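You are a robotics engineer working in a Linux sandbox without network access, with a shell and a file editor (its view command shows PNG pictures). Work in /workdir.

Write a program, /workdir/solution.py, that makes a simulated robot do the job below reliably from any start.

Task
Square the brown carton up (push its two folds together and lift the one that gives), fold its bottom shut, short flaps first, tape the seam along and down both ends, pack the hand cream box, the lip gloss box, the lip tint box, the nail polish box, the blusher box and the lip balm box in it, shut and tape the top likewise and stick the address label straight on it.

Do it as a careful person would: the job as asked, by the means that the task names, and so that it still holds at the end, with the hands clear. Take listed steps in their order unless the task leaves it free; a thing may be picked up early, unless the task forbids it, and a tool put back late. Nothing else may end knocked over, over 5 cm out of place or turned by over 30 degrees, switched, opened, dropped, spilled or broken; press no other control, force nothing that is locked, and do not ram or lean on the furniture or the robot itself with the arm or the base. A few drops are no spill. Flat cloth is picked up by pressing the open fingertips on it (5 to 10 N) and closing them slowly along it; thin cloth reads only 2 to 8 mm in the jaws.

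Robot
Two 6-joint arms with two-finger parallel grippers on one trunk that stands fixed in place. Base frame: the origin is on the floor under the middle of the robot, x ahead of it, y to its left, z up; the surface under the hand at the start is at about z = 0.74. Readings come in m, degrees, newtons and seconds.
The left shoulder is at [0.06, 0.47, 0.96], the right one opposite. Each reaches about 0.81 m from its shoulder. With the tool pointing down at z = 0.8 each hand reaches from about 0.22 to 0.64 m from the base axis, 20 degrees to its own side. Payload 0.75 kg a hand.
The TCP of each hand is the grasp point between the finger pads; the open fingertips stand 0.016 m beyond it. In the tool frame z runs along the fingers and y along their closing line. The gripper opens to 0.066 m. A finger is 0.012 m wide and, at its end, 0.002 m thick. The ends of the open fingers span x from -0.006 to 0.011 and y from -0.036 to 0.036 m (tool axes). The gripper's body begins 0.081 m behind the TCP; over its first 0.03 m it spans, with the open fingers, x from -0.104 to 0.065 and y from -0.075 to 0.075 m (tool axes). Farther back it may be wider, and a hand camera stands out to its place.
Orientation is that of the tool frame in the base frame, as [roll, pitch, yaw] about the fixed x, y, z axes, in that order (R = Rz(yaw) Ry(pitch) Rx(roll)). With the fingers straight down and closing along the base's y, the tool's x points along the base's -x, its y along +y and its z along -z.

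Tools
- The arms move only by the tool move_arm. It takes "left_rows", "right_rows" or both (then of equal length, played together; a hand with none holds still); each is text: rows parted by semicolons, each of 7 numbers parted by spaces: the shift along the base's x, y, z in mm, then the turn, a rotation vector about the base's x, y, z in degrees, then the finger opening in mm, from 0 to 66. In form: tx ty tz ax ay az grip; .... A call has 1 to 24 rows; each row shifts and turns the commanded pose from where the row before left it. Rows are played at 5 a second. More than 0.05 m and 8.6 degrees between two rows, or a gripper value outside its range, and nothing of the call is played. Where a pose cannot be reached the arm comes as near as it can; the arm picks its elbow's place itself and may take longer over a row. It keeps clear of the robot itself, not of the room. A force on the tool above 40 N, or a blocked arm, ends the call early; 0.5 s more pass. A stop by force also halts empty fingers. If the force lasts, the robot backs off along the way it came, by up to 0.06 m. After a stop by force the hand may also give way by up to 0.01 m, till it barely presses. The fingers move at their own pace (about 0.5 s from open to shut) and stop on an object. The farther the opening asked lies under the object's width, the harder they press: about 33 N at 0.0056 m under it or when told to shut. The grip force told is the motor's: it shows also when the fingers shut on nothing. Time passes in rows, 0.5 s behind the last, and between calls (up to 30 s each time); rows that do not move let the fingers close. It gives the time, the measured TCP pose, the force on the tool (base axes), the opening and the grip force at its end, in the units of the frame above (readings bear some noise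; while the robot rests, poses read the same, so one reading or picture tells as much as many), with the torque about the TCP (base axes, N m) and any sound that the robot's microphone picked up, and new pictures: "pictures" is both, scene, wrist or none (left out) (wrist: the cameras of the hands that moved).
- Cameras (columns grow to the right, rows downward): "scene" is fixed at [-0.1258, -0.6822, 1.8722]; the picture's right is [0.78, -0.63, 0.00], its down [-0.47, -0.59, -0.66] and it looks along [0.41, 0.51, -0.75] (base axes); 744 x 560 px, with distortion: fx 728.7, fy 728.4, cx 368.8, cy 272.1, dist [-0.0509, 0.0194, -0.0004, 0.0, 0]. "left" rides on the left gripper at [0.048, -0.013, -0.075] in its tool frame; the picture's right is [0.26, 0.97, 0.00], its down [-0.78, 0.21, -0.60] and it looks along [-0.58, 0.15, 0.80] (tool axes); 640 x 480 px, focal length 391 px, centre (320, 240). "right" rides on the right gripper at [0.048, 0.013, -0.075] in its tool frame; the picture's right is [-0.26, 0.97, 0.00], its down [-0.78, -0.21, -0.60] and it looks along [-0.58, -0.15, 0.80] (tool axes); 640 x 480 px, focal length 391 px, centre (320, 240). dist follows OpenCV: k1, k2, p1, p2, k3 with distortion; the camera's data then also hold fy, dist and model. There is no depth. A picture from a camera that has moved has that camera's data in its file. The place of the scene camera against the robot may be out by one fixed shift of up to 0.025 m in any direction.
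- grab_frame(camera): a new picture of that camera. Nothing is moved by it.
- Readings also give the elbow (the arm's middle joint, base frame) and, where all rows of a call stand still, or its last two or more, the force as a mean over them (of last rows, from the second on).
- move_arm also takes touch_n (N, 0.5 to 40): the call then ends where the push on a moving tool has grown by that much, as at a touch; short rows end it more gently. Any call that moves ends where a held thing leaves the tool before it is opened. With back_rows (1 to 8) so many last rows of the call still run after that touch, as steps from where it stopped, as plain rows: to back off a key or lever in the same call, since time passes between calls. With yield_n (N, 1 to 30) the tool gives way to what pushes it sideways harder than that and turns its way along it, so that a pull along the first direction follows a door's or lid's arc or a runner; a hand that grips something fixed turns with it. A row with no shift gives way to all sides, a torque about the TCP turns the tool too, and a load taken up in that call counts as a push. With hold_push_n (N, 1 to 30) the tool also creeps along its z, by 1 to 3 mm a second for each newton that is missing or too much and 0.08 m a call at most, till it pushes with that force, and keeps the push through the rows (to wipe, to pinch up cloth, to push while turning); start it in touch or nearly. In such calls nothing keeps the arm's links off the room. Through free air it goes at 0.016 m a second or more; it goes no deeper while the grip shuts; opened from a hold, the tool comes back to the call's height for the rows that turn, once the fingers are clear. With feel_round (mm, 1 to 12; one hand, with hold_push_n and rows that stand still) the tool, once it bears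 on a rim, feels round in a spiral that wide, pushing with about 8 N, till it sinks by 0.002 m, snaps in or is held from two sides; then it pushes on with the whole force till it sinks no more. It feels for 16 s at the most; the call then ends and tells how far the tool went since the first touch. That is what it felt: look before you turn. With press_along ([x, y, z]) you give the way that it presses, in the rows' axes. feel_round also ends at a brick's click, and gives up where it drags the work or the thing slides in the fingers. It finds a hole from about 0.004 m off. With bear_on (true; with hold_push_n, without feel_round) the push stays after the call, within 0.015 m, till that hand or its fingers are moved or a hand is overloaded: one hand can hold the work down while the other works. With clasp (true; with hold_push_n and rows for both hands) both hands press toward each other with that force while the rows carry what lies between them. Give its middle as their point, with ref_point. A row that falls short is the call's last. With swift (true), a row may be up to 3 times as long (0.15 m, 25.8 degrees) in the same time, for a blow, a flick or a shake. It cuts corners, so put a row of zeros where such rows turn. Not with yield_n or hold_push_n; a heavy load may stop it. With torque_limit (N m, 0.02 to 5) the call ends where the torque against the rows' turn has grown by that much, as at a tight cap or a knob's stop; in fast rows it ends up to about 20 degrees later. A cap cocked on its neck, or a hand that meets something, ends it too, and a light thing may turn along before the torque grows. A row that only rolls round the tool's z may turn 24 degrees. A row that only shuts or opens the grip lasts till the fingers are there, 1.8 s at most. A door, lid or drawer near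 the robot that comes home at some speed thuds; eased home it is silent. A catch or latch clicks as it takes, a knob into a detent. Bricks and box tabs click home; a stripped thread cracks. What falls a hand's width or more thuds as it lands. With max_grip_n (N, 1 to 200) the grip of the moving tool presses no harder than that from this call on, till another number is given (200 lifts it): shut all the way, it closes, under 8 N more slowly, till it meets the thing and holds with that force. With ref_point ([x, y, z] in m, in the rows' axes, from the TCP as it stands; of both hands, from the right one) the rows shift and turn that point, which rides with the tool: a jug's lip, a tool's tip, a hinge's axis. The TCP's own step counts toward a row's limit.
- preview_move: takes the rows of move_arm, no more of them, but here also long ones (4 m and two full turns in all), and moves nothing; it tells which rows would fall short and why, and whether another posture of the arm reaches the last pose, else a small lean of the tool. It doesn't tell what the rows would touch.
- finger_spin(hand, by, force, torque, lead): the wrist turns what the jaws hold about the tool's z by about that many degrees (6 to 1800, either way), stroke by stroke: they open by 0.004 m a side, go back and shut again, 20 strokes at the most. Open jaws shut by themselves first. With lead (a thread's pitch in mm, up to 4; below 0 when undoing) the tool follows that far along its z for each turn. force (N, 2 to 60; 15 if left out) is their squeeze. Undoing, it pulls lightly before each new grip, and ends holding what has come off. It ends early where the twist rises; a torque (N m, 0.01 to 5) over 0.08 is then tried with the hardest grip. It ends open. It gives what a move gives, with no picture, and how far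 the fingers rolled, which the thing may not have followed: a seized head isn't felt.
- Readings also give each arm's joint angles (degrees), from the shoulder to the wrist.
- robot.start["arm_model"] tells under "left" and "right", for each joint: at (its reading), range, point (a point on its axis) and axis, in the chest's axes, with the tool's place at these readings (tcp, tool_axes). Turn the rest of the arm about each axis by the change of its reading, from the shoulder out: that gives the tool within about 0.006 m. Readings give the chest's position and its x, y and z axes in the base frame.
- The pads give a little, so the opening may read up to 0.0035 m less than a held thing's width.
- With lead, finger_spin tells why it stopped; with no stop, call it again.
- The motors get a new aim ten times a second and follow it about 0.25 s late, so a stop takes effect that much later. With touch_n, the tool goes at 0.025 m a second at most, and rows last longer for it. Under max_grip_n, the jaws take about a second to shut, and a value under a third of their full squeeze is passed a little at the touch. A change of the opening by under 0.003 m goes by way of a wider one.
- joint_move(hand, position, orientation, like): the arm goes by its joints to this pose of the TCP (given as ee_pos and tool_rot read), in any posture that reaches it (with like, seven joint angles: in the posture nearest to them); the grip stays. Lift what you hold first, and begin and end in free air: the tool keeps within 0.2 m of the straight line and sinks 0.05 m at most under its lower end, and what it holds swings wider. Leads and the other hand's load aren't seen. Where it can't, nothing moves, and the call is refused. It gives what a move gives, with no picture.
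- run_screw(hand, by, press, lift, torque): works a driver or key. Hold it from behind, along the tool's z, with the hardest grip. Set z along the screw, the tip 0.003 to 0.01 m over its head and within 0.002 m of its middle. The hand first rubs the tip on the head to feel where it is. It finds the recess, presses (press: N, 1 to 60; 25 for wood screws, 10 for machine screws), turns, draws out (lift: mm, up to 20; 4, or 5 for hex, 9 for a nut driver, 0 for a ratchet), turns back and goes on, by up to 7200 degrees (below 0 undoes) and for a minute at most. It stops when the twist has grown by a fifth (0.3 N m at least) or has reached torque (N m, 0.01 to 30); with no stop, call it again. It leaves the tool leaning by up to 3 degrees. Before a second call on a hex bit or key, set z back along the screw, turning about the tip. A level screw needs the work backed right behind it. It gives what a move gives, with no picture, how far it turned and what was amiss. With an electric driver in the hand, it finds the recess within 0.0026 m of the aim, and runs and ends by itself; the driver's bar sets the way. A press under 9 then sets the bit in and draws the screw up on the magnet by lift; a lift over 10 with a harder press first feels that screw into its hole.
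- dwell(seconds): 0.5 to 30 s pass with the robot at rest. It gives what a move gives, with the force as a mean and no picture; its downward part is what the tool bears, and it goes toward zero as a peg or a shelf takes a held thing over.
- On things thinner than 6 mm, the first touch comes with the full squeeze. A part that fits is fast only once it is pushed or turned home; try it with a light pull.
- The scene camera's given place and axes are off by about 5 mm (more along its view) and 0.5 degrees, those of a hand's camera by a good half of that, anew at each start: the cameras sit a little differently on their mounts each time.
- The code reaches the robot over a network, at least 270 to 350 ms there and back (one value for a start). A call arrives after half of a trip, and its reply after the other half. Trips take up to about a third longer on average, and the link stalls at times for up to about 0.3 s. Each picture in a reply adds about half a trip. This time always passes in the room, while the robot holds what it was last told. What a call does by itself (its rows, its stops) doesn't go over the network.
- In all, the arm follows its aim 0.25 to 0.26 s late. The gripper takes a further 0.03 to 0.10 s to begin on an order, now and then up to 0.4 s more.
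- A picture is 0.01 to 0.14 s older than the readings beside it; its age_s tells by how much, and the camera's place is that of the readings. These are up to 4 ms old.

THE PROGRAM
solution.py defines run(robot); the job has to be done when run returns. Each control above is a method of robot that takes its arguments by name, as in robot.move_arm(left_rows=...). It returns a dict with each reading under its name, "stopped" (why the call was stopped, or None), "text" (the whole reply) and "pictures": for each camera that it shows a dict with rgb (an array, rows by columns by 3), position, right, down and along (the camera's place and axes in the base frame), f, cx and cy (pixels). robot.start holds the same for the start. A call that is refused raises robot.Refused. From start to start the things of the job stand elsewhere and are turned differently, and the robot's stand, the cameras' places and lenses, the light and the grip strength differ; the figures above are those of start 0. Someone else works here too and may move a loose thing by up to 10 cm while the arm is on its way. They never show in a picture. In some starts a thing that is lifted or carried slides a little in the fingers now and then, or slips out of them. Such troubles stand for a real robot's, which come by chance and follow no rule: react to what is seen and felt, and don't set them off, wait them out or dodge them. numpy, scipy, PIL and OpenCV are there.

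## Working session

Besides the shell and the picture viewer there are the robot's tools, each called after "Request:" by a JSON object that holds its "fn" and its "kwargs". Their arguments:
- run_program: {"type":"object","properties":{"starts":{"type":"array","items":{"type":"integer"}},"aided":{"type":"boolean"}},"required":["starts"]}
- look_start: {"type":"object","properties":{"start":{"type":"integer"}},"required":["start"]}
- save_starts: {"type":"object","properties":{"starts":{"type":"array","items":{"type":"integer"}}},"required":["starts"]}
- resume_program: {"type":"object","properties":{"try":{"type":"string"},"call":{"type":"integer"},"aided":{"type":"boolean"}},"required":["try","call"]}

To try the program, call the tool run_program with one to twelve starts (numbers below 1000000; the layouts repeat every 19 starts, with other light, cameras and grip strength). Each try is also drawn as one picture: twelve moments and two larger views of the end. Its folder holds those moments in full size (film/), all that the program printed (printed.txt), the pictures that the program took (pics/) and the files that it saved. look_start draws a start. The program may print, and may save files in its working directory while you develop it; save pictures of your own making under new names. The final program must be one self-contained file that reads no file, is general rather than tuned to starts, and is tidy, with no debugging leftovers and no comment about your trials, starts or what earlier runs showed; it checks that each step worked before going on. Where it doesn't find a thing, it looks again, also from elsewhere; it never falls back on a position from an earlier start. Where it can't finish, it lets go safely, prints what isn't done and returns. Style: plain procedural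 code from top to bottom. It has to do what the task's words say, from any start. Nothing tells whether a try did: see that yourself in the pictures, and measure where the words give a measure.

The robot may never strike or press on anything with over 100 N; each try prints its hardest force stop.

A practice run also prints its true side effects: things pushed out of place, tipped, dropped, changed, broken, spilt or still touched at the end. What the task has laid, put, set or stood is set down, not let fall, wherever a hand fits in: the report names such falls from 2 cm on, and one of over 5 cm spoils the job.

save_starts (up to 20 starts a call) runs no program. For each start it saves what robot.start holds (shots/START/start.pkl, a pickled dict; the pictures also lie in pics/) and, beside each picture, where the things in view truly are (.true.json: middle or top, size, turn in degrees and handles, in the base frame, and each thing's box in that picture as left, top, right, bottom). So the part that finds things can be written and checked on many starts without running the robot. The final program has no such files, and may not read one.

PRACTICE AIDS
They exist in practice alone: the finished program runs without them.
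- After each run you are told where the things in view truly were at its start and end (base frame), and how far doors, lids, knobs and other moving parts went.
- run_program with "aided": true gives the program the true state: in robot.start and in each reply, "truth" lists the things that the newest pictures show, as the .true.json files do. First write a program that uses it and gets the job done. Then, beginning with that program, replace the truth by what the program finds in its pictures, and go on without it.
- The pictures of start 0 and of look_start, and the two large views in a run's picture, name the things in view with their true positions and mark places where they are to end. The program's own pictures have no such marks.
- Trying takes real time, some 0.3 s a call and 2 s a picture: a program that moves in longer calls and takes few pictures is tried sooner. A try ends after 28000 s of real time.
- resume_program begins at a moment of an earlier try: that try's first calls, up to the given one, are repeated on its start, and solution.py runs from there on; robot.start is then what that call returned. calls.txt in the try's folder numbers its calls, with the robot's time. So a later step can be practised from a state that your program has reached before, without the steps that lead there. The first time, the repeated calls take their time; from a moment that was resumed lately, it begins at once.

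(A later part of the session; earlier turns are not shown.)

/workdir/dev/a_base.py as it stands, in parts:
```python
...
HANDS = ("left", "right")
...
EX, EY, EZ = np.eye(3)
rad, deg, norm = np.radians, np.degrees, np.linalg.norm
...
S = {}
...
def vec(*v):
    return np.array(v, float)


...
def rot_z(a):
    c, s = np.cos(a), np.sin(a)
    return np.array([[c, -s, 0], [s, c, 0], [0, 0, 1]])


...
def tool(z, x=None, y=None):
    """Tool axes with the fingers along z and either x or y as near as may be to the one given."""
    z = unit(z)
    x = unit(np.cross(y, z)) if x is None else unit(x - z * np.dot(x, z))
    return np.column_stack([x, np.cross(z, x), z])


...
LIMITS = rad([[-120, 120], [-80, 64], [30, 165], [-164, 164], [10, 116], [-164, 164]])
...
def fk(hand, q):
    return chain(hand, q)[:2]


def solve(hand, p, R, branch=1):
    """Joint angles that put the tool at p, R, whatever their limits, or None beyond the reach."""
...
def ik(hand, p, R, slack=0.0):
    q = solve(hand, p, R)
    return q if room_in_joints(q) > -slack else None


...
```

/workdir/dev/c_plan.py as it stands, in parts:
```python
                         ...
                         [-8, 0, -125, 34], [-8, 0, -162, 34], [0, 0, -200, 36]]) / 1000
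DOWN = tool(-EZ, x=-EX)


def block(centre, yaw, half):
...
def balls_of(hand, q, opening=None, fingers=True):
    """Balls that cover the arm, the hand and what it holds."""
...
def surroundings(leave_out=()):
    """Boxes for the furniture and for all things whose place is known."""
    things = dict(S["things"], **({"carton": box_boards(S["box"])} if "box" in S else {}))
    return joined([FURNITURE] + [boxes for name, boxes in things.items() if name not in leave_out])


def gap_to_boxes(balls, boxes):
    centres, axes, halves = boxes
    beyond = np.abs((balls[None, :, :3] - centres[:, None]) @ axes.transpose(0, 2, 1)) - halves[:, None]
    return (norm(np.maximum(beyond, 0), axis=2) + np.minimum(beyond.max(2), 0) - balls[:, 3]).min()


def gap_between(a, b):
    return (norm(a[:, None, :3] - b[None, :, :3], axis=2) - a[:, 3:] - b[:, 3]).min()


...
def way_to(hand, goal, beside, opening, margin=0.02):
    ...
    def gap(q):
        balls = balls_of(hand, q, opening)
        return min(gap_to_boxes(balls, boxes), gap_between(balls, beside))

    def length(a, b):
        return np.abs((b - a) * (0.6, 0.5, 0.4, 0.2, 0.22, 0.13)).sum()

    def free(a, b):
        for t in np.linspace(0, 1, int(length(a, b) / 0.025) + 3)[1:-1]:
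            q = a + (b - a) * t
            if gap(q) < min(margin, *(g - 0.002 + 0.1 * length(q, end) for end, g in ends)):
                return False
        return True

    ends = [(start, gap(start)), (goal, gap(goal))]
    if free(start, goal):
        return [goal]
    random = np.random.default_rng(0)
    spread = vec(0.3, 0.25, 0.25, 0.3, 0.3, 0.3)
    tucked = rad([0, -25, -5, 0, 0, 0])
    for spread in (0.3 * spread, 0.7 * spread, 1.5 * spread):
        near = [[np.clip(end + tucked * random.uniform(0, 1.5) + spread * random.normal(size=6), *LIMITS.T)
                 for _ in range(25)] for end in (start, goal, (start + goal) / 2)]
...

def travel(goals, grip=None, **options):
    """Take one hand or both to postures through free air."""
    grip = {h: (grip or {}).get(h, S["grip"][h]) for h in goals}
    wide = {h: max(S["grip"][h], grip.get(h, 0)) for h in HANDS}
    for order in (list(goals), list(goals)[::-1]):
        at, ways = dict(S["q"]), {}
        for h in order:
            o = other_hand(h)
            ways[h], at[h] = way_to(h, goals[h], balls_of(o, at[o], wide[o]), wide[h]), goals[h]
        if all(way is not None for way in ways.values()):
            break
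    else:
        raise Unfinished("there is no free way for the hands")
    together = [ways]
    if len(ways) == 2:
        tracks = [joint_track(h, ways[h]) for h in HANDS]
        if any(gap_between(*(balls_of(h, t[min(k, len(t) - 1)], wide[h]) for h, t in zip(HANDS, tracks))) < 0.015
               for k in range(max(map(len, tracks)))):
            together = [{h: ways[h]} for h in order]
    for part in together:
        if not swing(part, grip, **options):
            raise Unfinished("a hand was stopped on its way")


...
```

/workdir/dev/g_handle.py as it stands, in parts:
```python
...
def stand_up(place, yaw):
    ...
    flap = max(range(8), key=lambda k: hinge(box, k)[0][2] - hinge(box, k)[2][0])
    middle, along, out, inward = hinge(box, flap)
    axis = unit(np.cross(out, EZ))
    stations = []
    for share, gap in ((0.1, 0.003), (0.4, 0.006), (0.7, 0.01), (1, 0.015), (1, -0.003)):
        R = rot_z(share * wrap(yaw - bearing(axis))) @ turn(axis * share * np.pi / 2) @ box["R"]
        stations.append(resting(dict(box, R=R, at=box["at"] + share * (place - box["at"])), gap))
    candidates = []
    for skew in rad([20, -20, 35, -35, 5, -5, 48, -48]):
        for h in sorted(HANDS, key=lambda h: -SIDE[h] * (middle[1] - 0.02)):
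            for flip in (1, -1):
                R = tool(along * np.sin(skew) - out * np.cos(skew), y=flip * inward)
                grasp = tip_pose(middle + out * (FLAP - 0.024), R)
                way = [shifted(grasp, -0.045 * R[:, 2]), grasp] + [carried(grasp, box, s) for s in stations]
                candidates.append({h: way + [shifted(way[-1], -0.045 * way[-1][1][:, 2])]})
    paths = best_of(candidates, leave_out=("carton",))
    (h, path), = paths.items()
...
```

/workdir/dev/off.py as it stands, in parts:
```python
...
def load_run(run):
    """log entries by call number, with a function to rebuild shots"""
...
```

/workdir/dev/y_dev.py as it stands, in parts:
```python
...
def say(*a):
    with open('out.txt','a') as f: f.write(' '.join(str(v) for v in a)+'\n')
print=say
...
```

```bash
cd /workdir/dev; cat y_dev.py mock.py tq.py x15.py x7.py x8.py x14.py off.py last.sh mk.sh; cat things11.json
```

```text
# ================= dev harness
import pickle, json, os, time, glob, traceback
np.set_printoptions(precision=4, suppress=True, linewidth=220)
LOG=[]; N=[0]
_call=call
def call(name, **a):
    r=_call(name, **a); N[0]+=1
    LOG.append(dict(n=N[0],name=name,args=a,r={k:v for k,v in r.items() if k!='pictures'},pics={c:{k:v for k,v in p.items() if k!='rgb'} for c,p in (r.get('pictures') or {}).items()},
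        q=dict(S['q']),command=dict(S['command']),drag=dict(S['drag']),offset=dict(S['offset']),mount=dict(S['mount']),S=pickle.dumps({k:v for k,v in S.items() if k not in('robot','reply')})))
    for c,p in (r.get('pictures') or {}).items(): cv2.imwrite('p%03d_%s.png'%(N[0],c),np.ascontiguousarray(p['rgb'][...,::-1]))
    odd=[l for l in r['text'].split('\n') if not l.startswith(('left_','right_','time_s','chest','taken','stops so far','left joints','right joints','pictures')) and l.strip()]
    if odd: say('[%d]'%N[0],' | '.join(odd)[:260])
    return r
OUT=[]
def say(*a):
    with open('out.txt','a') as f: f.write(' '.join(str(v) for v in a)+'\n')
print=say
def ckpt(name):
    st={k:v for k,v in S.items() if k not in('robot','reply')}
    pickle.dump((N[0],st),open('ck_%s.pkl'%name,'wb')); say('CKPT',name,'call',N[0],'t',S['reply']['time_s'])
def load(robot,path):
    n,st=pickle.load(open(path,'rb')); S.clear(); S.update(st); S['robot']=robot; S['reply']=robot.start; N[0]=n; S.setdefault('push',{h:np.zeros(3) for h in HANDS})
def T(name):
    for t in S['reply'].get('truth') or []:
        if t['name']==name: return t
SEEN={}
def tr(tag=''):
    o=[]
    for t in S['reply'].get('truth') or []:
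        n=t['name']
        if n=='brown carton': o.insert(0,'carton %s yaw %s tilt %s'%(t['centre'],t['yaw'],t['tilt']))
        elif 'now' in t: o.append(''.join(w[0] if w not in('back','bottom') else w[:2] for w in n.split()[2:])+'=%.0f'%t['now'])
    say('   T',tag,'#%d'%N[0],' '.join(o[:1]+sorted(o[1:])))
def sh(h,tag=''):
    p,R=where(h); a=aim(h)
    say(tag,'#%d'%N[0],h[0],'t',S['reply']['time_s'],'p',p.round(3),'err',((p-a[0])*1000).round(1),deg(turn_of(R@a[1].T)).round(1),'F',S['reply'][h+'_ft_force'],S['reply'][h+'_torque'],'w',width(h))
def wall():
    for n in('right','left'):
        w=T('brown carton %s wall'%n)
        if w: return w['now']
    w=T('brown carton back wall'); return 180-w['now'] if w else None
def pics(*cs):
    for c in cs: call('grab_frame',camera=c)
def watchdog():
    import threading
    def watch():
        n,t=N[0],time.process_time()
        while True:
            time.sleep(2)
            if N[0]!=n: n,t=N[0],time.process_time()
            if time.process_time()-t>150 or N[0]>2500: say('WATCHDOG'); pickle.dump(LOG,open('log.pkl','wb')); os._exit(3)
    threading.Thread(target=watch,daemon=True).start()
def run(robot):
    watchdog()
    try:
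        if robot.start['time_s']==0: begin(robot)
        else:
            d=glob.glob('/workdir/runs/%s*'%RESUME[0])[0]
            if isinstance(RESUME[1],str): load(robot,d+'/ck_%s.pkl'%RESUME[1])
            else:
                e=[e for e in pickle.load(open(d+'/log.pkl','rb')) if e['n']==RESUME[1]][0]
                S.clear(); S.update(pickle.loads(e['S'])); S['robot']=robot; S['reply']={**e['r'],**robot.start}; N[0]=e['n']
                if e['r']['stopped']: take_stop(HANDS)
        S.setdefault('things',{}); S.setdefault('held',{h:np.zeros((0,4)) for h in HANDS})
        main()
    except Exception: say(traceback.format_exc())
    finally:
        try: ckpt('end')
        finally: pickle.dump(LOG,open('log.pkl','wb'))
def tg(*names):
    for n in names:
        t=T(n); say('   ',n,t and {k:v for k,v in t.items() if k not in('name','box','size')})
def extra():
    known=('hand cream','lip ','nail','blusher','address','brown carton','label feeder','white','red tape gun')
    for t in S['reply'].get('truth') or []:
        if not t['name'].startswith(known): say('   X',{k:v for k,v in t.items() if k!='box'})
def gs(tag=''):
    t=T('red tape gun'); h='right'; p,R=where(h); a=aim(h); c=T('brown carton')
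    say(tag,'#%d'%N[0],'err',((p-a[0])*1000).round(1),deg(turn_of(R@a[1].T)).round(1),'F',S['reply'][h+'_ft_force'],'w',width(h),'gun',t and (t['centre'],t['yaw'],t['tilt']),'cart',c and (c['centre'],c['yaw'],c['tilt'])); extra()
NAMES=['front','right','back','left']
def truth_box(off=(0.005,0.003,0)):
    """carton state from the truth of the newest pictures"""
    old=S.get('tbox') or dict(shear=np.pi/2,flaps=np.zeros(8))
    fl=old['flaps'].copy(); w=wall(); shear=rad(w) if w else old['shear']
    items=[(0,T('brown carton'))]+[(k,T('brown carton %s wall'%NAMES[k])) for k in (1,2,3)]
    for e,end in enumerate(('bottom','top')):
        for k in range(4):
            t=T('brown carton %s %s flap'%(NAMES[k],end)); items.append((4+4*e+k,t))
            if t: fl[4*e+k]=rad(t['now'])
    b=dict(at=np.zeros(3),R=np.eye(3),shear=shear,flaps=fl); C,A,H=box_boards(b)
    P=[];Q=[]
    for k,t in items:
        if t:
            P.append(C[k]); Q.append(t['centre'])
            if k>=4: P.append(C[k]-A[k,1]*FLAP/2); Q.append(t['pivot'])
    P=np.array(P);Q=np.array(Q); R=Rotation.align_vectors(Q-Q.mean(0),P-P.mean(0))[0].as_matrix()
    b['R']=R; b['at']=Q.mean(0)-R@P.mean(0)+off; S['tbox']=b
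    say('   box',b['at'].round(3),'X',R[:,0].round(2),'Y',R[:,1].round(2),'shear %.0f'%deg(shear),'flaps',deg(fl).round(),'rms %.1f'%(1000*np.sqrt(((P@R.T+b['at']-off-Q)**2).sum(1).mean())))
    return b
def level(b):
    """snap the pose to rest on the table"""
    R=b['R']; k=np.abs(R[2]).argmax(); v=R[:,k]*np.sign(R[2,k]); a=np.cross(v,EZ)
    return dict(b,R=turn(a)@R)

def truth_things():
    for t in json.load(open('/workdir/dev/things11.json')):
        S['things'][t['name']]=block(vec(*t['centre'])+(0.005,0.003,0),rad(t['yaw']),np.array(t['size'])/2)
"""kinematic mock: python3 mock.py <start> [ckpt.pkl]  runs ../solution.py in /tmp/mock"""
import sys,os,pickle,json,numpy as np,runpy,shutil
from scipy.spatial.transform import Rotation as Rot
os.makedirs('/tmp/mock',exist_ok=True); os.chdir('/tmp/mock')
if os.path.exists('out.txt'): os.remove('out.txt')
G={}; exec(compile(open('/workdir/solution.py').read(),'/workdir/solution.py','exec'),G)
import glob
RES=G.get('RESUME') if len(sys.argv)<2 else None
if RES:
    d=glob.glob('/workdir/runs/%s*'%RES[0])[0]; sys.argv.append(str(int(d.split('start')[-1])%19))
st=pickle.load(open(f'/workdir/shots/{sys.argv[1]}/start.pkl','rb'))
class Refused(Exception): pass
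class Mock:
    Refused=Refused
    def __init__(s):
        s.start=st; s.cmd={h:G['read_pose'](h,st) for h in G['HANDS']}; s.q={h:G['read_joints'](h,st) for h in G['HANDS']}; s.t=0; s.w={h:0.066 for h in s.q}
        s.truth=json.load(open(f'/workdir/shots/{sys.argv[1]}/pics/000_scene.true.json'))['things']; s.trace=[]
    def rep(s,pics=()):
        r={'stopped':None,'text':'','time_s':round(s.t,1),'truth':s.truth,'pictures':{c:st['pictures'][c] for c in pics}}
        for h in s.q:
            q=s.q[h]+G['sag'](h,s.q[h])-G['FRICTION']*G['S']['drag'][h]; p,R=G['fk'](h,q)
            r[h+'_ee_pos']=list(p); r[h+'_tool_rot']=list(Rot.from_matrix(R).as_euler('xyz',degrees=True)); r[h+'_joint angles']=list(np.insert(np.degrees(q*G['JOINT_SIGN'][h]),2,0))
            r[h+'_width']=s.w[h]; r[h+'_ft_force']=[0,0,0]; r[h+'_torque']=[0,0,0]; r[h+'_grip_force']=0
        return r
    def move_arm(s,pictures=None,**a):
        hs=[h for h in s.q if h+'_rows' in a]; rows={h:[np.array(x.split(),float) for x in a[h+'_rows'].split(';')] for h in hs}
        assert len({len(v) for v in rows.values()})==1 and len(rows[hs[0]])<=24
        for k in range(len(rows[hs[0]])):
            for h in hs:
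                v=rows[h][k]; assert 0<=v[6]<=66.001
                p,R=s.cmd[h]; s.cmd[h]=(p+v[:3]/1000,Rot.from_rotvec(v[3:6],degrees=True).as_matrix()@R); s.w[h]=v[6]/1000
                q=G['ik'](h,*s.cmd[h],slack=0.15)
                if q is None: G['say']('MOCK unreachable',h,s.cmd[h][0])
                else: s.q[h]=q
            s.t+=0.2; s.trace.append((G['N'][0]+1,dict(s.q),dict(s.w)))
        s.t+=0.9
        return s.rep({None:(),'scene':('scene',),'wrist':hs,'both':hs+['scene']}[pictures])
    def joint_move(s,hand,position,orientation,like):
        s.cmd[hand]=(np.array(position),Rot.from_euler('xyz',orientation,degrees=True).as_matrix()); s.q[hand]=G['solve'](hand,*s.cmd[hand]); s.t+=2.5
        return s.rep()
    def grab_frame(s,camera): return {'text':'','stopped':None,'pictures':{camera:st['pictures'][camera]},'truth':s.truth}
    def dwell(s,seconds): s.t+=seconds; return s.rep()
m=Mock(); G['MOCK']=True
if RES:
    if isinstance(RES[1],str): ck=pickle.load(open(d+'/ck_%s.pkl'%RES[1],'rb'))[1]
    else:
        e=[e for e in pickle.load(open(d+'/log.pkl','rb')) if e['n']==RES[1]][0]; ck=pickle.loads(e['S']); m.truth=e['r'].get('truth') or m.truth
    m.w=dict(ck['grip']); m.cmd=dict(ck['command']); m.q={h:G['solve'](h,*m.cmd[h]) for h in m.q}; m.t=1
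    G['S'].update(ck); m.start=m.rep()
else:
    t=[t for t in m.truth if t['name']=='brown carton'][0]; pl=np.array([*t['centre'][:2],np.radians(t['yaw'])])
    G['calibrate']=lambda shots,place:({},pl,[])
    G['search_flat']=lambda *a:(pl,100)
G['run'](m); pickle.dump(m.trace,open('trace.pkl','wb'))
print(''.join(l for l in open('out.txt') if not l.startswith(('   T',' #'))))
import pickle,numpy as np,sys
tr=pickle.load(open('/tmp/mock/trace.pkl','rb'))
last={}
for n,q,w in tr: last[n]=q
for n,q in last.items(): print(n,np.degrees(q['left']).round().astype(int),np.degrees(q['right']).round().astype(int))
RESUME=('023_start11',54)
def main():
    truth_things(); S['box']=b=level(truth_box())
    stand_up(vec(0.42,0.03,0.86),np.pi/2)
    pics('scene'); b=level(truth_box()); say(S['box']['at'])
    if 'MOCK' not in globals(): S['box']=b
    ckpt('stood')
    fold_short_flaps()
RESUME=('007_start11','cal')
def main():
    x,y,yaw=S['flat']; o=vec(x,y-0.002,TABLE); X=heading(yaw); Y=heading(yaw+np.pi/2)
    def L(a,z,t=21):
        t=rad(t); return tip_pose(o+X*a+EZ*z,tool(X*np.sin(t)-EZ*np.cos(t),x=X),(0.008,0,TIP))
    def Rr(a,z,t=20):
        t=rad(t); return tip_pose(o+X*a+EZ*z,tool(-X*np.sin(t)-EZ*np.cos(t),x=-X),(0.008,0,TIP))
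    qs={'left':[ik('left',*L(-0.122,0.10),parked('left'))],'right':[ik('right',*Rr(0.25,0.10,5),parked('right'))]}
    swing(qs)
    move({'left':[L(-0.122,0.02)],'right':[Rr(0.25,0.02,5)]},0.1)
    move({'left':[L(-0.122,0.003)],'right':[Rr(0.25,0.002,5)]},0.03)
    move({'right':[Rr(0.218,0.002,5),Rr(0.226,0.002,10),Rr(0.226,0.002,20)]},0.03,pictures='both'); sh('left');sh('right');tr()
    z0=where('right')[0][2]-aim('right')[0][2]+0.002-0.0034
    o=o-0.02*X
    def arc(a,t=20):
        a=rad(a); return Rr(0.1+0.14*np.cos(a),z0+0.002+0.14*np.sin(a),t)
    move({'right':[Rr(0.246,0.02),Rr(0.246,z0+0.008)]},0.03,rest=2); sh('right')
    ckpt('ready')
    for F in (3,6):
        S['push']={'left':F*X,'right':-F*X}
        move({'left':[L(-0.100,0.003)],'right':[arc(2.4)]},0.03,rest=2); sh('left');sh('right');tr()
    move({'right':[arc(7)]},0.02,pictures='wrist'); sh('left');sh('right');tr()
    for F in (9,12):
        if wall()>4: break
        S['push']={'left':F*X,'right':-F*X}
        move({'left':[L(-0.100,0.003)],'right':[arc(7)]},0.03,rest=2); sh('left');sh('right');tr()
    if wall()<4: return
    S['push']={'left':4*X,'right':-4*X}
    for a,t in ((15,20),(25,20),(35,22),(45,28),(55,34),(65,40)):
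        move({'left':[L(-0.100,0.003,21)],'right':[arc(a,t)]},0.04); sh('left');sh('right');tr()
    pics('left','right','scene')
    ckpt('half')
    S['push']={'left':0*X,'right':0*X}
    p,R=aim('right'); go('right',p+0.08*X,pictures='both'); tr('right off')
    call('dwell',seconds=3); tr('later')
RESUME=('014_start11','half')
def main():
    x,y,yaw=S['flat']; X=heading(yaw); Y=heading(yaw+np.pi/2); o=vec(x+0.002,y-0.002,TABLE)-0.022*X
    def L(a,z,t=21):
        t=rad(t); return tip_pose(o+X*a+EZ*z,tool(X*np.sin(t)-EZ*np.cos(t),x=X),(0.008,0,TIP))
    def Rr(a,z,t=20):
        t=rad(t); return tip_pose(o+X*a+EZ*z,tool(-X*np.sin(t)-EZ*np.cos(t),x=-X),(0.008,0,TIP))
    def arc(a,t=20,r=0.14):
        a=rad(a); return Rr(0.1+r*np.cos(a),0.003+r*np.sin(a),t)
    S['push']={'left':3*X,'right':-4*X-5*EZ}
    move({'left':[L(-0.100,0.004,28)],'right':[arc(75,42)]},0.03,pictures='scene'); sh('left');sh('right');tr()
    S['push']={'left':0*X,'right':-3.5*X-10*EZ}
    move({'left':[L(-0.110,0.004,28)],'right':[arc(76,42)]},0.02); sh('left');sh('right');tr()
    move({'left':[L(-0.12,0.06,28),L(-0.22,0.16,10)]},0.1); sh('right');tr()
    for a in (85,95,105):
        S['push']['right']=-2.5*X-10*EZ
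        move({'right':[arc(a,45)]},0.03); sh('right');tr()
    pics('scene','right')
    ckpt('over')
    for a in (115,125,135):
        S['push']['right']=-1.5*X-7*EZ
        move({'right':[arc(a,50)]},0.03); sh('right');tr()
    pics('scene','right')
    S['push']['right']=0*X
    move({'right':[arc(120,50),arc(105,45,0.145),arc(95,45,0.16),arc(80,45,0.2)]},0.06,pictures='both'); tr('right off')
    call('dwell',seconds=5); tr('later')
RESUME=('016_start11',38)
def main():
    X=heading(rad(-90.5)); Y=heading(rad(-0.5)); o=vec(0.473,0.123,TABLE)
    RL=tool(-EZ+0.15*X,x=X)
    def top(a,x0=0.04,dz=0): a=rad(a); return tip_pose(o+X*(x0+0.14*np.cos(a))+EZ*(0.006+0.14*np.sin(a)+dz),RL)
    swing({'left':[ik('left',*top(90,dz=0.07),S['q']['left'])]})
    move({'left':[top(90,dz=0.01)]},0.06)
    S['push']['left']=-2*X-10*EZ
    move({'left':[top(90)]},0.03); sh('left'); tr()
    S['push']['right']=0*X
    p,R=aim('right'); go('right',p+0.08*X+0.03*EZ); sh('left'); tr()
    S['push']['left']=-1*X-8*EZ
    for a in (100,110,120,130,140,150,160):
        move({'left':[top(a)]},0.04); sh('left'); tr()
    pics('scene','right')
    S['push']['left']=0*X
    move({'left':[top(a,dz=0.002) for a in (150,135,120,105)]+[top(95,dz=0.01),top(95,dz=0.05)]},0.05,pictures='both'); tr('off')
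    call('dwell',seconds=10); pics('scene'); tr('later')
import pickle,json,time,sys,glob
for f in sorted(glob.glob("/workdir/dev/[a-m]_*.py")): exec(open(f).read())
np.set_printoptions(precision=4,suppress=True,linewidth=200)
class Fake:
    def __init__(s,st): s.start=st
def start(s):
    st=pickle.load(open(f'/workdir/shots/{s}/start.pkl','rb')); begin(Fake(st)); return st
def draw_boxes(shot,boxes,cam=None,col=(0,255,0),im=None):
    cam=cam or camera(shot); im=shot['rgb'].copy() if im is None else im
    i,l,a=edge_samples(boxes[2],0.004); P=on_boxes(boxes,i,l); k=(first_hit(boxes,cam['at'],P)>0.995)&((P-cam['at'])@cam['axes'][:,2]>0.02)
    for u in project(cam,P[k]):
        x,y=int(round(u[0])),int(round(u[1]))
        if 0<=x<im.shape[1] and 0<=y<im.shape[0]: im[y,x]=col
    return im
def sheet(ims,cols=3,size=(640,480),out='/tmp/m.png'):
    ims=[cv2.resize(i,size,interpolation=cv2.INTER_AREA) for i in ims]
    while len(ims)%cols: ims.append(ims[0]*0)
    cv2.imwrite(out,np.vstack([np.hstack(ims[k:k+cols]) for k in range(0,len(ims),cols)])[...,::-1])
def load_run(run):
    """log entries by call number, with a function to rebuild shots"""
    d=glob.glob('/workdir/runs/%s*'%run)[0]; L={e['n']:e for e in pickle.load(open(d+'/log.pkl','rb'))}
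    def shot(n,c):
        e=L[n]; S['offset']=e['offset']; S['mount']=e['mount']
        pic=dict(e['pics'][c],rgb=cv2.imread('%s/p%03d_%s.png'%(d,n,c))[...,::-1].copy())
        S['reply']=dict(e['r'],pictures={c:pic})
        return shot_of(c,S['reply'])
    return L,shot
#!/bin/bash
# print out.txt of the newest run and make a montage of its pictures: last.sh cols scale [glob]
d=$(ls -d /workdir/runs/* | tail -1); echo $d; cat $d/out.txt; python3 /workdir/dev/mont.py ${1:-3} ${2:-0.7} $(ls $d/${3:-p[0-9]*}.png)
#!/bin/bash
cd /workdir/dev; cat [a-m]_*.py y_dev.py $1 > ../solution.py; python3 -c "import ast;ast.parse(open('/workdir/solution.py').read())"
[{"name": "hand cream box", "centre": [0.587, 0.385, 0.762], "size": [0.038, 0.11, 0.034], "yaw": -92.0, "tilt": 0, "foot_top_z": [0.745, 0.779]}, {"name": "lip gloss box", "centre": [0.589, 0.46, 0.758], "size": [0.026, 0.11, 0.026], "yaw": -92.0, "tilt": 0, "foot_top_z": [0.745, 0.771]}, {"name": "lip tint box", "centre": [0.445, 0.313, 0.759], "size": [0.028, 0.1, 0.028], "yaw": -92.0, "tilt": 0, "foot_top_z": [0.745, 0.773]}, {"name": "nail polish box", "centre": [0.585, 0.31, 0.762], "size": [0.034, 0.078, 0.034], "yaw": -92.0, "tilt": 0, "foot_top_z": [0.745, 0.779]}, {"name": "blusher box", "centre": [0.447, 0.388, 0.757], "size": [0.054, 0.06, 0.024], "yaw": -92.0, "tilt": 0, "foot_top_z": [0.745, 0.769]}, {"name": "lip balm box", "centre": [0.449, 0.463, 0.758], "size": [0.026, 0.078, 0.026], "yaw": -92.0, "tilt": 0, "foot_top_z": [0.745, 0.771]}, {"name": "address label", "centre": [0.441, -0.398, 0.82], "size": [0.076, 0.114, 0.0], "yaw": -84.0, "tilt": 0, "foot_top_z": [0.819, 0.821]}, {"name": "red tape gun", "centre": [0.462, -0.255, 0.774], "size": [0.307, 0.125, 0.058], "yaw": 6.0, "tilt": 0, "foot_top_z":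 [0.745, 0.803], "handles": [[0.371, -0.282, 0.774]]}, {"name": "label feeder", "centre": [0.466, -0.396, 0.782], "size": [0.12, 0.118, 0.075], "yaw": -84.0, "tilt": 0, "foot_top_z": [0.745, 0.82]}, {"name": "white tool tray", "centre": [0.478, -0.324, 0.746], "size": [0.28, 0.36, 0.013], "yaw": -84.0, "tilt": 0, "foot_top_z": [0.74, 0.753]}, {"name": "white goods tray", "centre": [0.517, 0.386, 0.746], "size": [0.23, 0.3, 0.013], "yaw": -92.0, "tilt": 0, "foot_top_z": [0.74, 0.753]}]
```

View /workdir/start0/pics/000_scene.png

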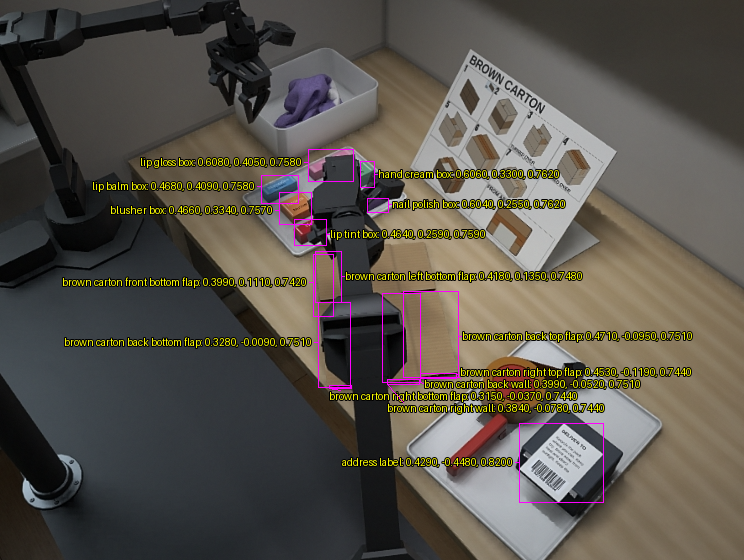

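```bash
cd /workdir/dev; cat >> y_dev.py <<'EOF'
def why(paths,leave_out=('carton',),opening=None):
    boxes=surroundings(leave_out)
    for h,path in paths.items():
        for pose in path:
            q=solve(h,*pose)
            say('  why',h,pose[0].round(3),'z',pose[1][:,2].round(2),None if q is None else (deg(q).round().astype(int),'gap %.3f'%gap_to_boxes(balls_of(h,q,fingers=False),boxes)))
_best_of=best_of
def best_of(candidates,enough=0.02,**o):
    candidates=list(candidates)
    try: return _best_of(candidates,enough,**o)
    except Unfinished:
        for c in candidates[:int(os.environ.get('WHY',2))]: say('cand'); why(c,o.get('leave_out',()))
        raise
EOF
./mk.sh x15.py; WHY=4 timeout 100 python3 mock.py
```

```text
   box [0.477 0.125 0.814] X [-0.05 -1.    0.  ] Y [ 1.   -0.05 -0.  ] shear 92 flaps [ 0. -0.  0.  0.  0.  0.  0.  0.] rms 0.6
cand
  why left [0.322 0.116 0.885] z [ 0.95  0.3  -0.  ] (array([-80,  44, 102,  84,  94, 124]), 'gap 0.015')
  why left [0.365 0.13  0.885] z [ 0.95  0.3  -0.  ] (array([-74,  44, 103,  89,  91, 123]), 'gap 0.019')
  why left [0.372 0.119 0.921] z [ 0.94  0.3  -0.15] (array([-73,  36, 101,  83,  85, 137]), 'gap 0.069')
  why left [0.405 0.088 0.999] z [ 0.77  0.32 -0.55] (array([ -67,   29,   77,   58,   81, -179]), 'gap 0.176')
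  why left [0.45  0.058 1.022] z [ 0.43  0.34 -0.84] None
  why left [0.491 0.029 0.987] z [-0.    0.34 -0.94] None
  why left [0.491 0.029 0.969] z [-0.    0.34 -0.94] None
  why left [0.491 0.014 1.011] z [-0.    0.34 -0.94] None
cand
  why left [0.324 0.111 0.885] z [ 0.95  0.3  -0.  ] (array([-80,  45, 100,  84,  94, -55]), 'gap 0.017')
  why left [0.367 0.124 0.885] z [ 0.95  0.3  -0.  ] (array([-74,  44, 101,  89,  91, -56]), 'gap 0.019')
  why left [0.373 0.114 0.921] z [ 0.94  0.3  -0.15] (array([-73,  37,  99,  83,  85, -43]), 'gap 0.071')
  why left [0.407 0.082 0.998] z [ 0.77  0.32 -0.55] (array([-67,  30,  75,  58,  81,   1]), 'gap 0.176')
  why left [0.451 0.052 1.02 ] z [ 0.43  0.34 -0.84] None
  why left [0.491 0.024 0.985] z [-0.    0.34 -0.94] None
  why left [0.491 0.024 0.967] z [-0.    0.34 -0.94] None
  why left [0.491 0.008 1.009] z [-0.    0.34 -0.94] None
cand
  why right [0.322 0.116 0.885] z [ 0.95  0.3  -0.  ] (array([  82,   60,   66, -105,   70,   39]), 'gap 0.015')
  why right [0.365 0.13  0.885] z [ 0.95  0.3  -0.  ] (array([  78,   64,   57, -106,   65,   35]), 'gap 0.019')
  why right [0.372 0.119 0.921] z [ 0.94  0.3  -0.15] (array([ 77,  54,  64, -97,  59,  30]), 'gap 0.069')
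  why right [0.405 0.088 0.999] z [ 0.77  0.32 -0.55] (array([ 69,  39,  61, -53,  49,  -5]), 'gap 0.176')
  why right [0.45  0.058 1.022] z [ 0.43  0.34 -0.84] (array([ 57,  47,  30, -11,  72, -37]), 'gap 0.256')
  why right [0.491 0.029 0.987] z [-0.    0.34 -0.94] None
  why right [0.491 0.029 0.969] z [-0.    0.34 -0.94] None
  why right [0.491 0.014 1.011] z [-0.    0.34 -0.94] None
cand
  why right [0.324 0.111 0.885] z [ 0.95  0.3  -0.  ] (array([  82,   59,   69, -106,   70, -140]), 'gap 0.017')
  why right [0.367 0.124 0.885] z [ 0.95  0.3  -0.  ] (array([  78,   63,   60, -107,   65, -144]), 'gap 0.019')
  why right [0.373 0.114 0.921] z [ 0.94  0.3  -0.15] (array([  77,   53,   66,  -98,   59, -148]), 'gap 0.071')
  why right [0.407 0.082 0.998] z [ 0.77  0.32 -0.55] (array([ 68,  38,  63, -54,  48, 176]), 'gap 0.176')
  why right [0.451 0.052 1.02 ] z [ 0.43  0.34 -0.84] (array([ 56,  44,  35, -11,  69, 143]), 'gap 0.264')
  why right [0.491 0.024 0.985] z [-0.    0.34 -0.94] None
  why right [0.491 0.024 0.967] z [-0.    0.34 -0.94] None
  why right [0.491 0.008 1.009] z [-0.    0.34 -0.94] None
Traceback (most recent call last):
  File "/workdir/solution.py", line 1096, in run
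    main()
    ~~~~^^
  File "/workdir/solution.py", line 1155, in main
    stand_up(vec(0.42,0.03,0.86),np.pi/2)
    ~~~~~~~~^^^^^^^^^^^^^^^^^^^^^^^^^^^^^
  File "/workdir/solution.py", line 987, in stand_up
    paths = best_of(candidates, leave_out=("carton",))
  File "/workdir/solution.py", line 1148, in best_of
    try: return _best_of(candidates,enough,**o)
                ~~~~~~~~^^^^^^^^^^^^^^^^^^^^^^^
  File "/workdir/solution.py", line 723, in best_of
    raise Unfinished("the hands have no room for their next move")
Unfinished: the hands have no room for their next move

CKPT end call 54 t 1
```

```bash
cd /workdir/dev; WHY=32 timeout 100 python3 mock.py | awk '/^cand/{c++} (c==5||c==6||c==13||c==14||c==11||c==12||c==29||c==30)' | cut -c1-150
```

```text
cand
  why left [0.326 0.158 0.885] z [ 0.92 -0.39  0.  ] (array([-71,  32, 140, 132,  85,  96]), 'gap 0.019')
  why left [0.367 0.141 0.885] z [ 0.92 -0.39  0.  ] (array([-64,  33, 134, 138,  81,  98]), 'gap 0.019')
  why left [0.374 0.13  0.921] z [ 0.91 -0.38 -0.15] (array([-63,  21, 133, 133,  62, 106]), 'gap 0.074')
  why left [0.407 0.099 0.998] z [ 0.75 -0.36 -0.55] (array([-57,   7, 112,  71,  27, 169]), 'gap 0.177')
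  why left [0.451 0.069 1.02 ] z [ 0.42 -0.35 -0.84] (array([ -47,   19,   78,    6,   50, -134]), 'gap 0.264')
  why left [0.491 0.04  0.985] z [ 0.   -0.34 -0.94] (array([ -40,   51,   25,  -15,   91, -132]), 'gap 0.167')
  why left [0.491 0.04  0.967] z [ 0.   -0.34 -0.94] (array([ -40,   49,   32,  -15,   85, -130]), 'gap 0.161')
  why left [0.491 0.056 1.009] z [ 0.   -0.34 -0.94] (array([ -39,   49,   25,  -16,   93, -131]), 'gap 0.175')
cand
  why left [0.323 0.153 0.885] z [ 0.92 -0.39  0.  ] (array([-72,  32, 140, 131,  85, -84]), 'gap 0.019')
  why left [0.365 0.135 0.885] z [ 0.92 -0.39  0.  ] (array([-65,  34, 133, 137,  80, -81]), 'gap 0.019')
  why left [0.372 0.125 0.921] z [ 0.91 -0.38 -0.15] (array([-64,  21, 132, 132,  62, -73]), 'gap 0.072')
  why left [0.406 0.093 0.999] z [ 0.75 -0.36 -0.55] (array([-57,   7, 111,  71,  27, -11]), 'gap 0.177')
  why left [0.45  0.063 1.022] z [ 0.42 -0.35 -0.84] (array([-48,  20,  77,   6,  51,  45]), 'gap 0.265')
  why left [0.491 0.035 0.987] z [ 0.   -0.34 -0.94] (array([-40,  57,  13, -15,  96,  46]), 'gap 0.168')
  why left [0.491 0.035 0.969] z [ 0.   -0.34 -0.94] (array([-40,  51,  28, -15,  88,  48]), 'gap 0.161')
  why left [0.491 0.05  1.011] z [ 0.   -0.34 -0.94] (array([-39,  54,  14, -16,  99,  47]), 'gap 0.176')
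cand
  why right [0.328 0.102 0.885] z [ 0.84  0.54 -0.  ] (array([  78,   51,   86, -126,   61,   56]), 'gap 0.019')
  why right [0.366 0.126 0.885] z [ 0.84  0.54 -0.  ] (array([  74,   55,   75, -126,   56,   52]), 'gap 0.019')
  why right [0.373 0.115 0.921] z [ 0.83  0.54 -0.13] (array([  73,   46,   80, -119,   47,   50]), 'gap 0.078')
  why right [0.406 0.084 0.998] z [ 0.68  0.55 -0.48] (array([ 65,  31,  77, -60,  26,   3]), 'gap 0.175')
  why right [0.45  0.054 1.021] z [ 0.38  0.57 -0.73] (array([ 53,  34,  58,   4,  45, -47]), 'gap 0.258')
  why right [0.491 0.025 0.986] z [-0.    0.57 -0.82] None
  why right [0.491 0.025 0.968] z [-0.    0.57 -0.82] (array([ 41,  55,  26,  26,  76, -50]), 'gap 0.157')
  why right [ 0.491 -0.     1.005] z [-0.    0.57 -0.82] (array([ 39,  48,  32,  27,  78, -51]), 'gap 0.170')
cand
  why right [0.331 0.097 0.885] z [ 0.84  0.54 -0.  ] (array([  77,   50,   87, -126,   62, -123]), 'gap 0.019')
  why right [0.369 0.121 0.885] z [ 0.84  0.54 -0.  ] (array([  74,   55,   77, -127,   56, -127]), 'gap 0.019')
  why right [0.376 0.11  0.921] z [ 0.83  0.54 -0.13] (array([  72,   46,   81, -120,   47, -129]), 'gap 0.081')
  why right [0.409 0.079 0.996] z [ 0.68  0.55 -0.48] (array([  64,   30,   78,  -61,   25, -176]), 'gap 0.175')
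  why right [0.452 0.049 1.018] z [ 0.38  0.57 -0.73] (array([ 52,  33,  60,   4,  44, 132]), 'gap 0.237')
  why right [0.491 0.02  0.982] z [-0.    0.57 -0.82] (array([ 41,  54,  25,  26,  78, 131]), 'gap 0.162')
  why right [0.491 0.02  0.964] z [-0.    0.57 -0.82] (array([ 41,  52,  31,  27,  73, 128]), 'gap 0.156')
  why right [ 0.491 -0.005  1.001] z [-0.    0.57 -0.82] (array([ 39,  46,  36,  27,  76, 128]), 'gap 0.169')
cand
  why left [0.334 0.171 0.885] z [ 0.79 -0.61  0.  ] (array([-57,  31, 148, 161,  89,  90]), 'gap 0.019')
  why left [0.37  0.144 0.885] z [ 0.79 -0.61  0.  ] (array([-53,  32, 139, 164,  82,  92]), 'gap 0.020')
  why left [0.377 0.133 0.921] z [ 0.78 -0.61 -0.13] (array([-53,  19, 139, 162,  61,  92]), 'gap 0.082')
  why left [0.41  0.102 0.996] z [ 0.65 -0.59 -0.48] (array([-49,   4, 119, 126,   7, 118]), 'gap 0.177')
  why left [0.452 0.072 1.018] z [ 0.36 -0.58 -0.73] (array([ -41,   15,   89,  -19,   36, -111]), 'gap 0.254')
  why left [0.491 0.044 0.982] z [ 0.   -0.57 -0.82] (array([ -36,   38,   54,  -30,   68, -119]), 'gap 0.162')
  why left [0.491 0.044 0.964] z [ 0.   -0.57 -0.82] (array([ -36,   39,   57,  -31,   66, -118]), 'gap 0.156')
  why left [0.491 0.07  1.001] z [ 0.   -0.57 -0.82] (array([ -34,   34,   58,  -31,   70, -117]), 'gap 0.169')
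cand
  why left [0.331 0.167 0.885] z [ 0.79 -0.61  0.  ] (array([-58,  31, 147, 159,  89, -90]), 'gap 0.019')
  why left [0.366 0.139 0.885] z [ 0.79 -0.61  0.  ] (array([-55,  32, 139, 163,  82, -87]), 'gap 0.020')
  why left [0.373 0.129 0.921] z [ 0.78 -0.61 -0.13] (array([-55,  19, 138, 161,  61, -88]), 'gap 0.082')
  why left [0.407 0.097 0.998] z [ 0.65 -0.59 -0.48] (array([-49,   4, 118, 119,   7, -55]), 'gap 0.177')
  why left [0.45  0.067 1.021] z [ 0.36 -0.58 -0.73] (array([-42,  15,  88, -18,  36,  68]), 'gap 0.256')
  why left [0.491 0.039 0.986] z [ 0.   -0.57 -0.82] (array([-36,  39,  52, -30,  69,  60]), 'gap 0.164')
  why left [0.491 0.039 0.968] z [ 0.   -0.57 -0.82] (array([-36,  39,  55, -30,  66,  61]), 'gap 0.157')
  why left [0.491 0.065 1.005] z [ 0.   -0.57 -0.82] (array([-34,  35,  56, -30,  71,  61]), 'gap 0.170')
cand
  why left [0.345 0.181 0.885] z [ 0.63 -0.77  0.  ] (array([ -40,   31,  149, -170,   90,   90]), 'gap 0.022')
  why left [0.373 0.146 0.885] z [ 0.63 -0.77  0.  ] (array([ -42,   32,  140, -172,   82,   89]), 'gap 0.036')
  why left [0.38  0.136 0.92 ] z [ 0.63 -0.77 -0.1 ] (array([ -43,   20,  139, -171,   63,   80]), 'gap 0.087')
  why left [0.412 0.104 0.994] z [ 0.52 -0.76 -0.39] (array([ -41,    5,  121, -133,   19,   22]), 'gap 0.178')
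  why left [0.453 0.074 1.015] z [ 0.29 -0.75 -0.6 ] (array([-36,  15,  95, -52,  33, -78]), 'gap 0.228')
  why left [0.491 0.046 0.979] z [ 0.   -0.74 -0.67] (array([ -33,   34,   67,  -48,   58, -104]), 'gap 0.157')
  why left [0.491 0.046 0.961] z [ 0.   -0.74 -0.67] (array([ -33,   35,   69,  -49,   56, -101]), 'gap 0.151')
  why left [0.491 0.079 0.992] z [ 0.   -0.74 -0.67] (array([ -29,   30,   72,  -48,   60, -101]), 'gap 0.161')
cand
  why left [0.34  0.177 0.885] z [ 0.63 -0.77  0.  ] (array([ -42,   31,  149, -171,   90,  -90]), 'gap 0.021')
  why left [0.368 0.142 0.885] z [ 0.63 -0.77  0.  ] (array([ -44,   32,  140, -173,   82,  -91]), 'gap 0.029')
  why left [0.375 0.132 0.921] z [ 0.63 -0.77 -0.1 ] (array([ -44,   20,  139, -173,   63,  -99]), 'gap 0.086')
  why left [0.408 0.1   0.997] z [ 0.52 -0.76 -0.39] (array([ -42,    5,  121, -134,   18, -157]), 'gap 0.178')
  why left [0.451 0.07  1.019] z [ 0.29 -0.75 -0.6 ] (array([-37,  14,  94, -51,  33, 100]), 'gap 0.245')
  why left [0.491 0.042 0.984] z [ 0.   -0.74 -0.67] (array([-33,  35,  66, -47,  59,  75]), 'gap 0.158')
  why left [0.491 0.042 0.966] z [ 0.   -0.74 -0.67] (array([-33,  35,  68, -48,  57,  78]), 'gap 0.152')
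  why left [0.491 0.075 0.996] z [ 0.   -0.74 -0.67] (array([-30,  30,  71, -48,  60,  78]), 'gap 0.163')
```

```bash
cd /workdir/dev; sed -i 's/for skew in rad(\[20, -20, 35, -35, 5, -5, 48, -48\]):/for skew in rad([20, -20, 27, -27, 35, -35, 5, -5, 48, -48]):/' g_handle.py; sed -i 's/vec(0.42,0.03,0.86)/vec(0.40,0.04,0.86)/' x15.py; ./mk.sh x15.py; WHY=1 timeout 100 python3 mock.py; python3 tq.py
```

```text
   box [0.477 0.125 0.814] X [-0.05 -1.    0.  ] Y [ 1.   -0.05 -0.  ] shear 92 flaps [ 0. -0.  0.  0.  0.  0.  0.  0.] rms 0.6
Traceback (most recent call last):
  File "/workdir/solution.py", line 1096, in run
    main()
    ~~~~^^
  File "/workdir/solution.py", line 1155, in main
    stand_up(vec(0.40,0.04,0.86),np.pi/2)
    ~~~~~~~~^^^^^^^^^^^^^^^^^^^^^^^^^^^^^
  File "/workdir/solution.py", line 989, in stand_up
    travel({h: ik(h, *path[0]), other_hand(h): parked(other_hand(h))}, {h: 0.04})
    ~~~~~~^^^^^^^^^^^^^^^^^^^^^^^^^^^^^^^^^^^^^^^^^^^^^^^^^^^^^^^^^^^^^^^^^^^^^^^
  File "/workdir/solution.py", line 774, in travel
    raise Unfinished("there is no free way for the hands")
Unfinished: there is no free way for the hands

CKPT end call 54 t 1
```

```bash
cd /workdir/dev; cat >> y_dev.py <<'EOF'
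_way_to=way_to
def way_to(hand,goal,beside,opening,**o):
    t=time.process_time(); w=_way_to(hand,goal,beside,opening,**o)
    if w is None or time.process_time()-t>1:
        g=lambda q:'%s box %.3f arm %.3f'%(deg(q).round().astype(int),gap_to_boxes(balls_of(hand,q,opening),surroundings()),gap_between(balls_of(hand,q,opening),beside))
        say('  way',hand,'NONE' if w is None else len(w),'%.1fs'%(time.process_time()-t),g(S['q'][hand]),'->',g(goal))
    return w
EOF
./mk.sh x15.py; WHY=1 timeout 100 python3 mock.py | head
```

```text
   box [0.477 0.125 0.814] X [-0.05 -1.    0.  ] Y [ 1.   -0.05 -0.  ] shear 92 flaps [ 0. -0.  0.  0.  0.  0.  0.  0.] rms 0.6
  way left NONE 2.9s [ -39   39   52   -7   83 -128] box 0.048 arm 0.116 -> [-72  32 140 131  85 -84] box 0.019 arm 0.229
  way left NONE 2.9s [ -39   39   52   -7   83 -128] box 0.048 arm 0.496 -> [-72  32 140 131  85 -84] box 0.019 arm 0.564
Traceback (most recent call last):
  File "/workdir/solution.py", line 1096, in run
    main()
    ~~~~^^
  File "/workdir/solution.py", line 1162, in main
    stand_up(vec(0.40,0.04,0.86),np.pi/2)
    ~~~~~~~~^^^^^^^^^^^^^^^^^^^^^^^^^^^^^
```

```bash
cd /workdir/dev; python3 - <<'EOF'
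s=open('c_plan.py').read()
a=s.index("    ends = [(start, gap(start)), (goal, gap(goal))]")
b=s.index("def travel(")
new='''    def raised(q):
        p, R = fk(hand, q)
        return [r for r in (ik(hand, p + up * EZ - back * R[:, 2], R) for up, back in LIFTS) if r is not None]

    def shortened(way):
        k = next(k for k in range(len(way) - 1, 0, -1) if k == 1 or free(way[0], way[k]))
        return way[k:] if k == len(way) - 1 else way[k:k + 1] + shortened(way[k:])

    ends = [(start, gap(start)), (goal, gap(goal))]
    if free(start, goal):
        return [goal]
    random = np.random.default_rng(0)
    trees, hints = ([[start]], [[goal]]), (raised(start), raised(goal))
    for attempt in range(600):
        own = attempt % 2
        if hints[own]:
            q = hints[own].pop(0)
        else:
            q = start + (goal - start) * random.uniform() + rad([0, -25, -5, 0, 0, 0]) * random.uniform(0, 2)
            q = np.clip(q + random.normal(size=6) * (0.2 + attempt / 500), *LIMITS.T)
        if gap(q) > margin:
            branch, rest = (min(trees[k], key=lambda way: length(way[-1], q)) for k in (own, 1 - own))
            if free(branch[-1], q):
                trees[own].append(branch + [q])
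                if free(q, rest[-1]):
                    return shortened((branch + [q] + rest[::-1])[::1 - 2 * own])
    return None


'''
s=s[:a]+new+s[b:]
s=s.replace("DOWN = tool(-EZ, x=-EX)\n","DOWN = tool(-EZ, x=-EX)\nLIFTS = ((0.05, 0), (0, 0.05), (0.1, 0), (0.07, 0.07), (0.15, 0))\n")
open('c_plan.py','w').write(s)
EOF
./mk.sh x15.py; WHY=1 timeout 100 python3 mock.py | head -20; python3 tq.py
```

```text
   box [0.477 0.125 0.814] X [-0.05 -1.    0.  ] Y [ 1.   -0.05 -0.  ] shear 92 flaps [ 0. -0.  0.  0.  0.  0.  0.  0.] rms 0.6
  way left NONE 4.1s [ -39   39   52   -7   83 -128] box 0.048 arm 0.116 -> [-72  32 140 131  85 -84] box 0.019 arm 0.229
  way left NONE 3.1s [ -39   39   52   -7   83 -128] box 0.048 arm 0.496 -> [-72  32 140 131  85 -84] box 0.019 arm 0.564
Traceback (most recent call last):
  File "/workdir/solution.py", line 1109, in run
    main()
    ~~~~^^
  File "/workdir/solution.py", line 1175, in main
    stand_up(vec(0.40,0.04,0.86),np.pi/2)
    ~~~~~~~~^^^^^^^^^^^^^^^^^^^^^^^^^^^^^
  File "/workdir/solution.py", line 1002, in stand_up
    travel({h: ik(h, *path[0]), other_hand(h): parked(other_hand(h))}, {h: 0.04})
    ~~~~~~^^^^^^^^^^^^^^^^^^^^^^^^^^^^^^^^^^^^^^^^^^^^^^^^^^^^^^^^^^^^^^^^^^^^^^^
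  File "/workdir/solution.py", line 787, in travel
    raise Unfinished("there is no free way for the hands")
Unfinished: there is no free way for the hands

CKPT end call 54 t 1
```

```bash
cd /workdir/dev; cat > /tmp/d.py <<'EOF'
exec(open('/workdir/dev/off.py').read())
L,shot=load_run('023'); e=L[54]; S.update(pickle.loads(e['S'])); S['things']={}; S['held']={h:np.zeros((0,4)) for h in HANDS}
S['box']=dict(at=vec(0.477,0.125,0.814),R=rot_z(rad(-92.8)),shear=rad(92),flaps=np.zeros(8))
q=rad([-72,32,140,131,85,-84]); p,R=fk('left',q)
for up,back in LIFTS:
    r=ik('left',p+up*EZ-back*R[:,2],R)
    if r is None: print(up,back,None, deg(solve('left',p+up*EZ-back*R[:,2],R))); continue
    print(deg(r).round(),[round(gap_to_boxes(balls_of('left',q+(r-q)*t,0.066),surroundings()),3) for t in np.linspace(0,1,8)])
EOF
python3 /tmp/d.py
```

```text
[-72.  20. 142. 130.  79. -76.] [np.float64(0.017), np.float64(0.018), np.float64(0.02), np.float64(0.021), np.float64(0.019), np.float64(0.019), np.float64(0.02), np.float64(0.024)]
[-82.  31. 146. 121.  89. -88.] [np.float64(0.017), np.float64(0.01), np.float64(0.003), np.float64(-0.003), np.float64(-0.01), np.float64(-0.016), np.float64(-0.023), np.float64(-0.025)]
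[-72.   9. 142. 128.  71. -67.] [np.float64(0.017), np.float64(0.02), np.float64(0.018), np.float64(0.019), np.float64(0.026), np.float64(0.038), np.float64(0.05), np.float64(0.064)]
[-86.  12. 150. 116.  82. -74.] [np.float64(0.017), np.float64(0.01), np.float64(0.007), np.float64(0.011), np.float64(0.019), np.float64(0.028), np.float64(0.037), np.float64(0.045)]
[-72.  -1. 140. 124.  64. -57.] [np.float64(0.017), np.float64(0.019), np.float64(0.016), np.float64(0.029), np.float64(0.048), np.float64(0.067), np.float64(0.087), np.float64(0.107)]
```

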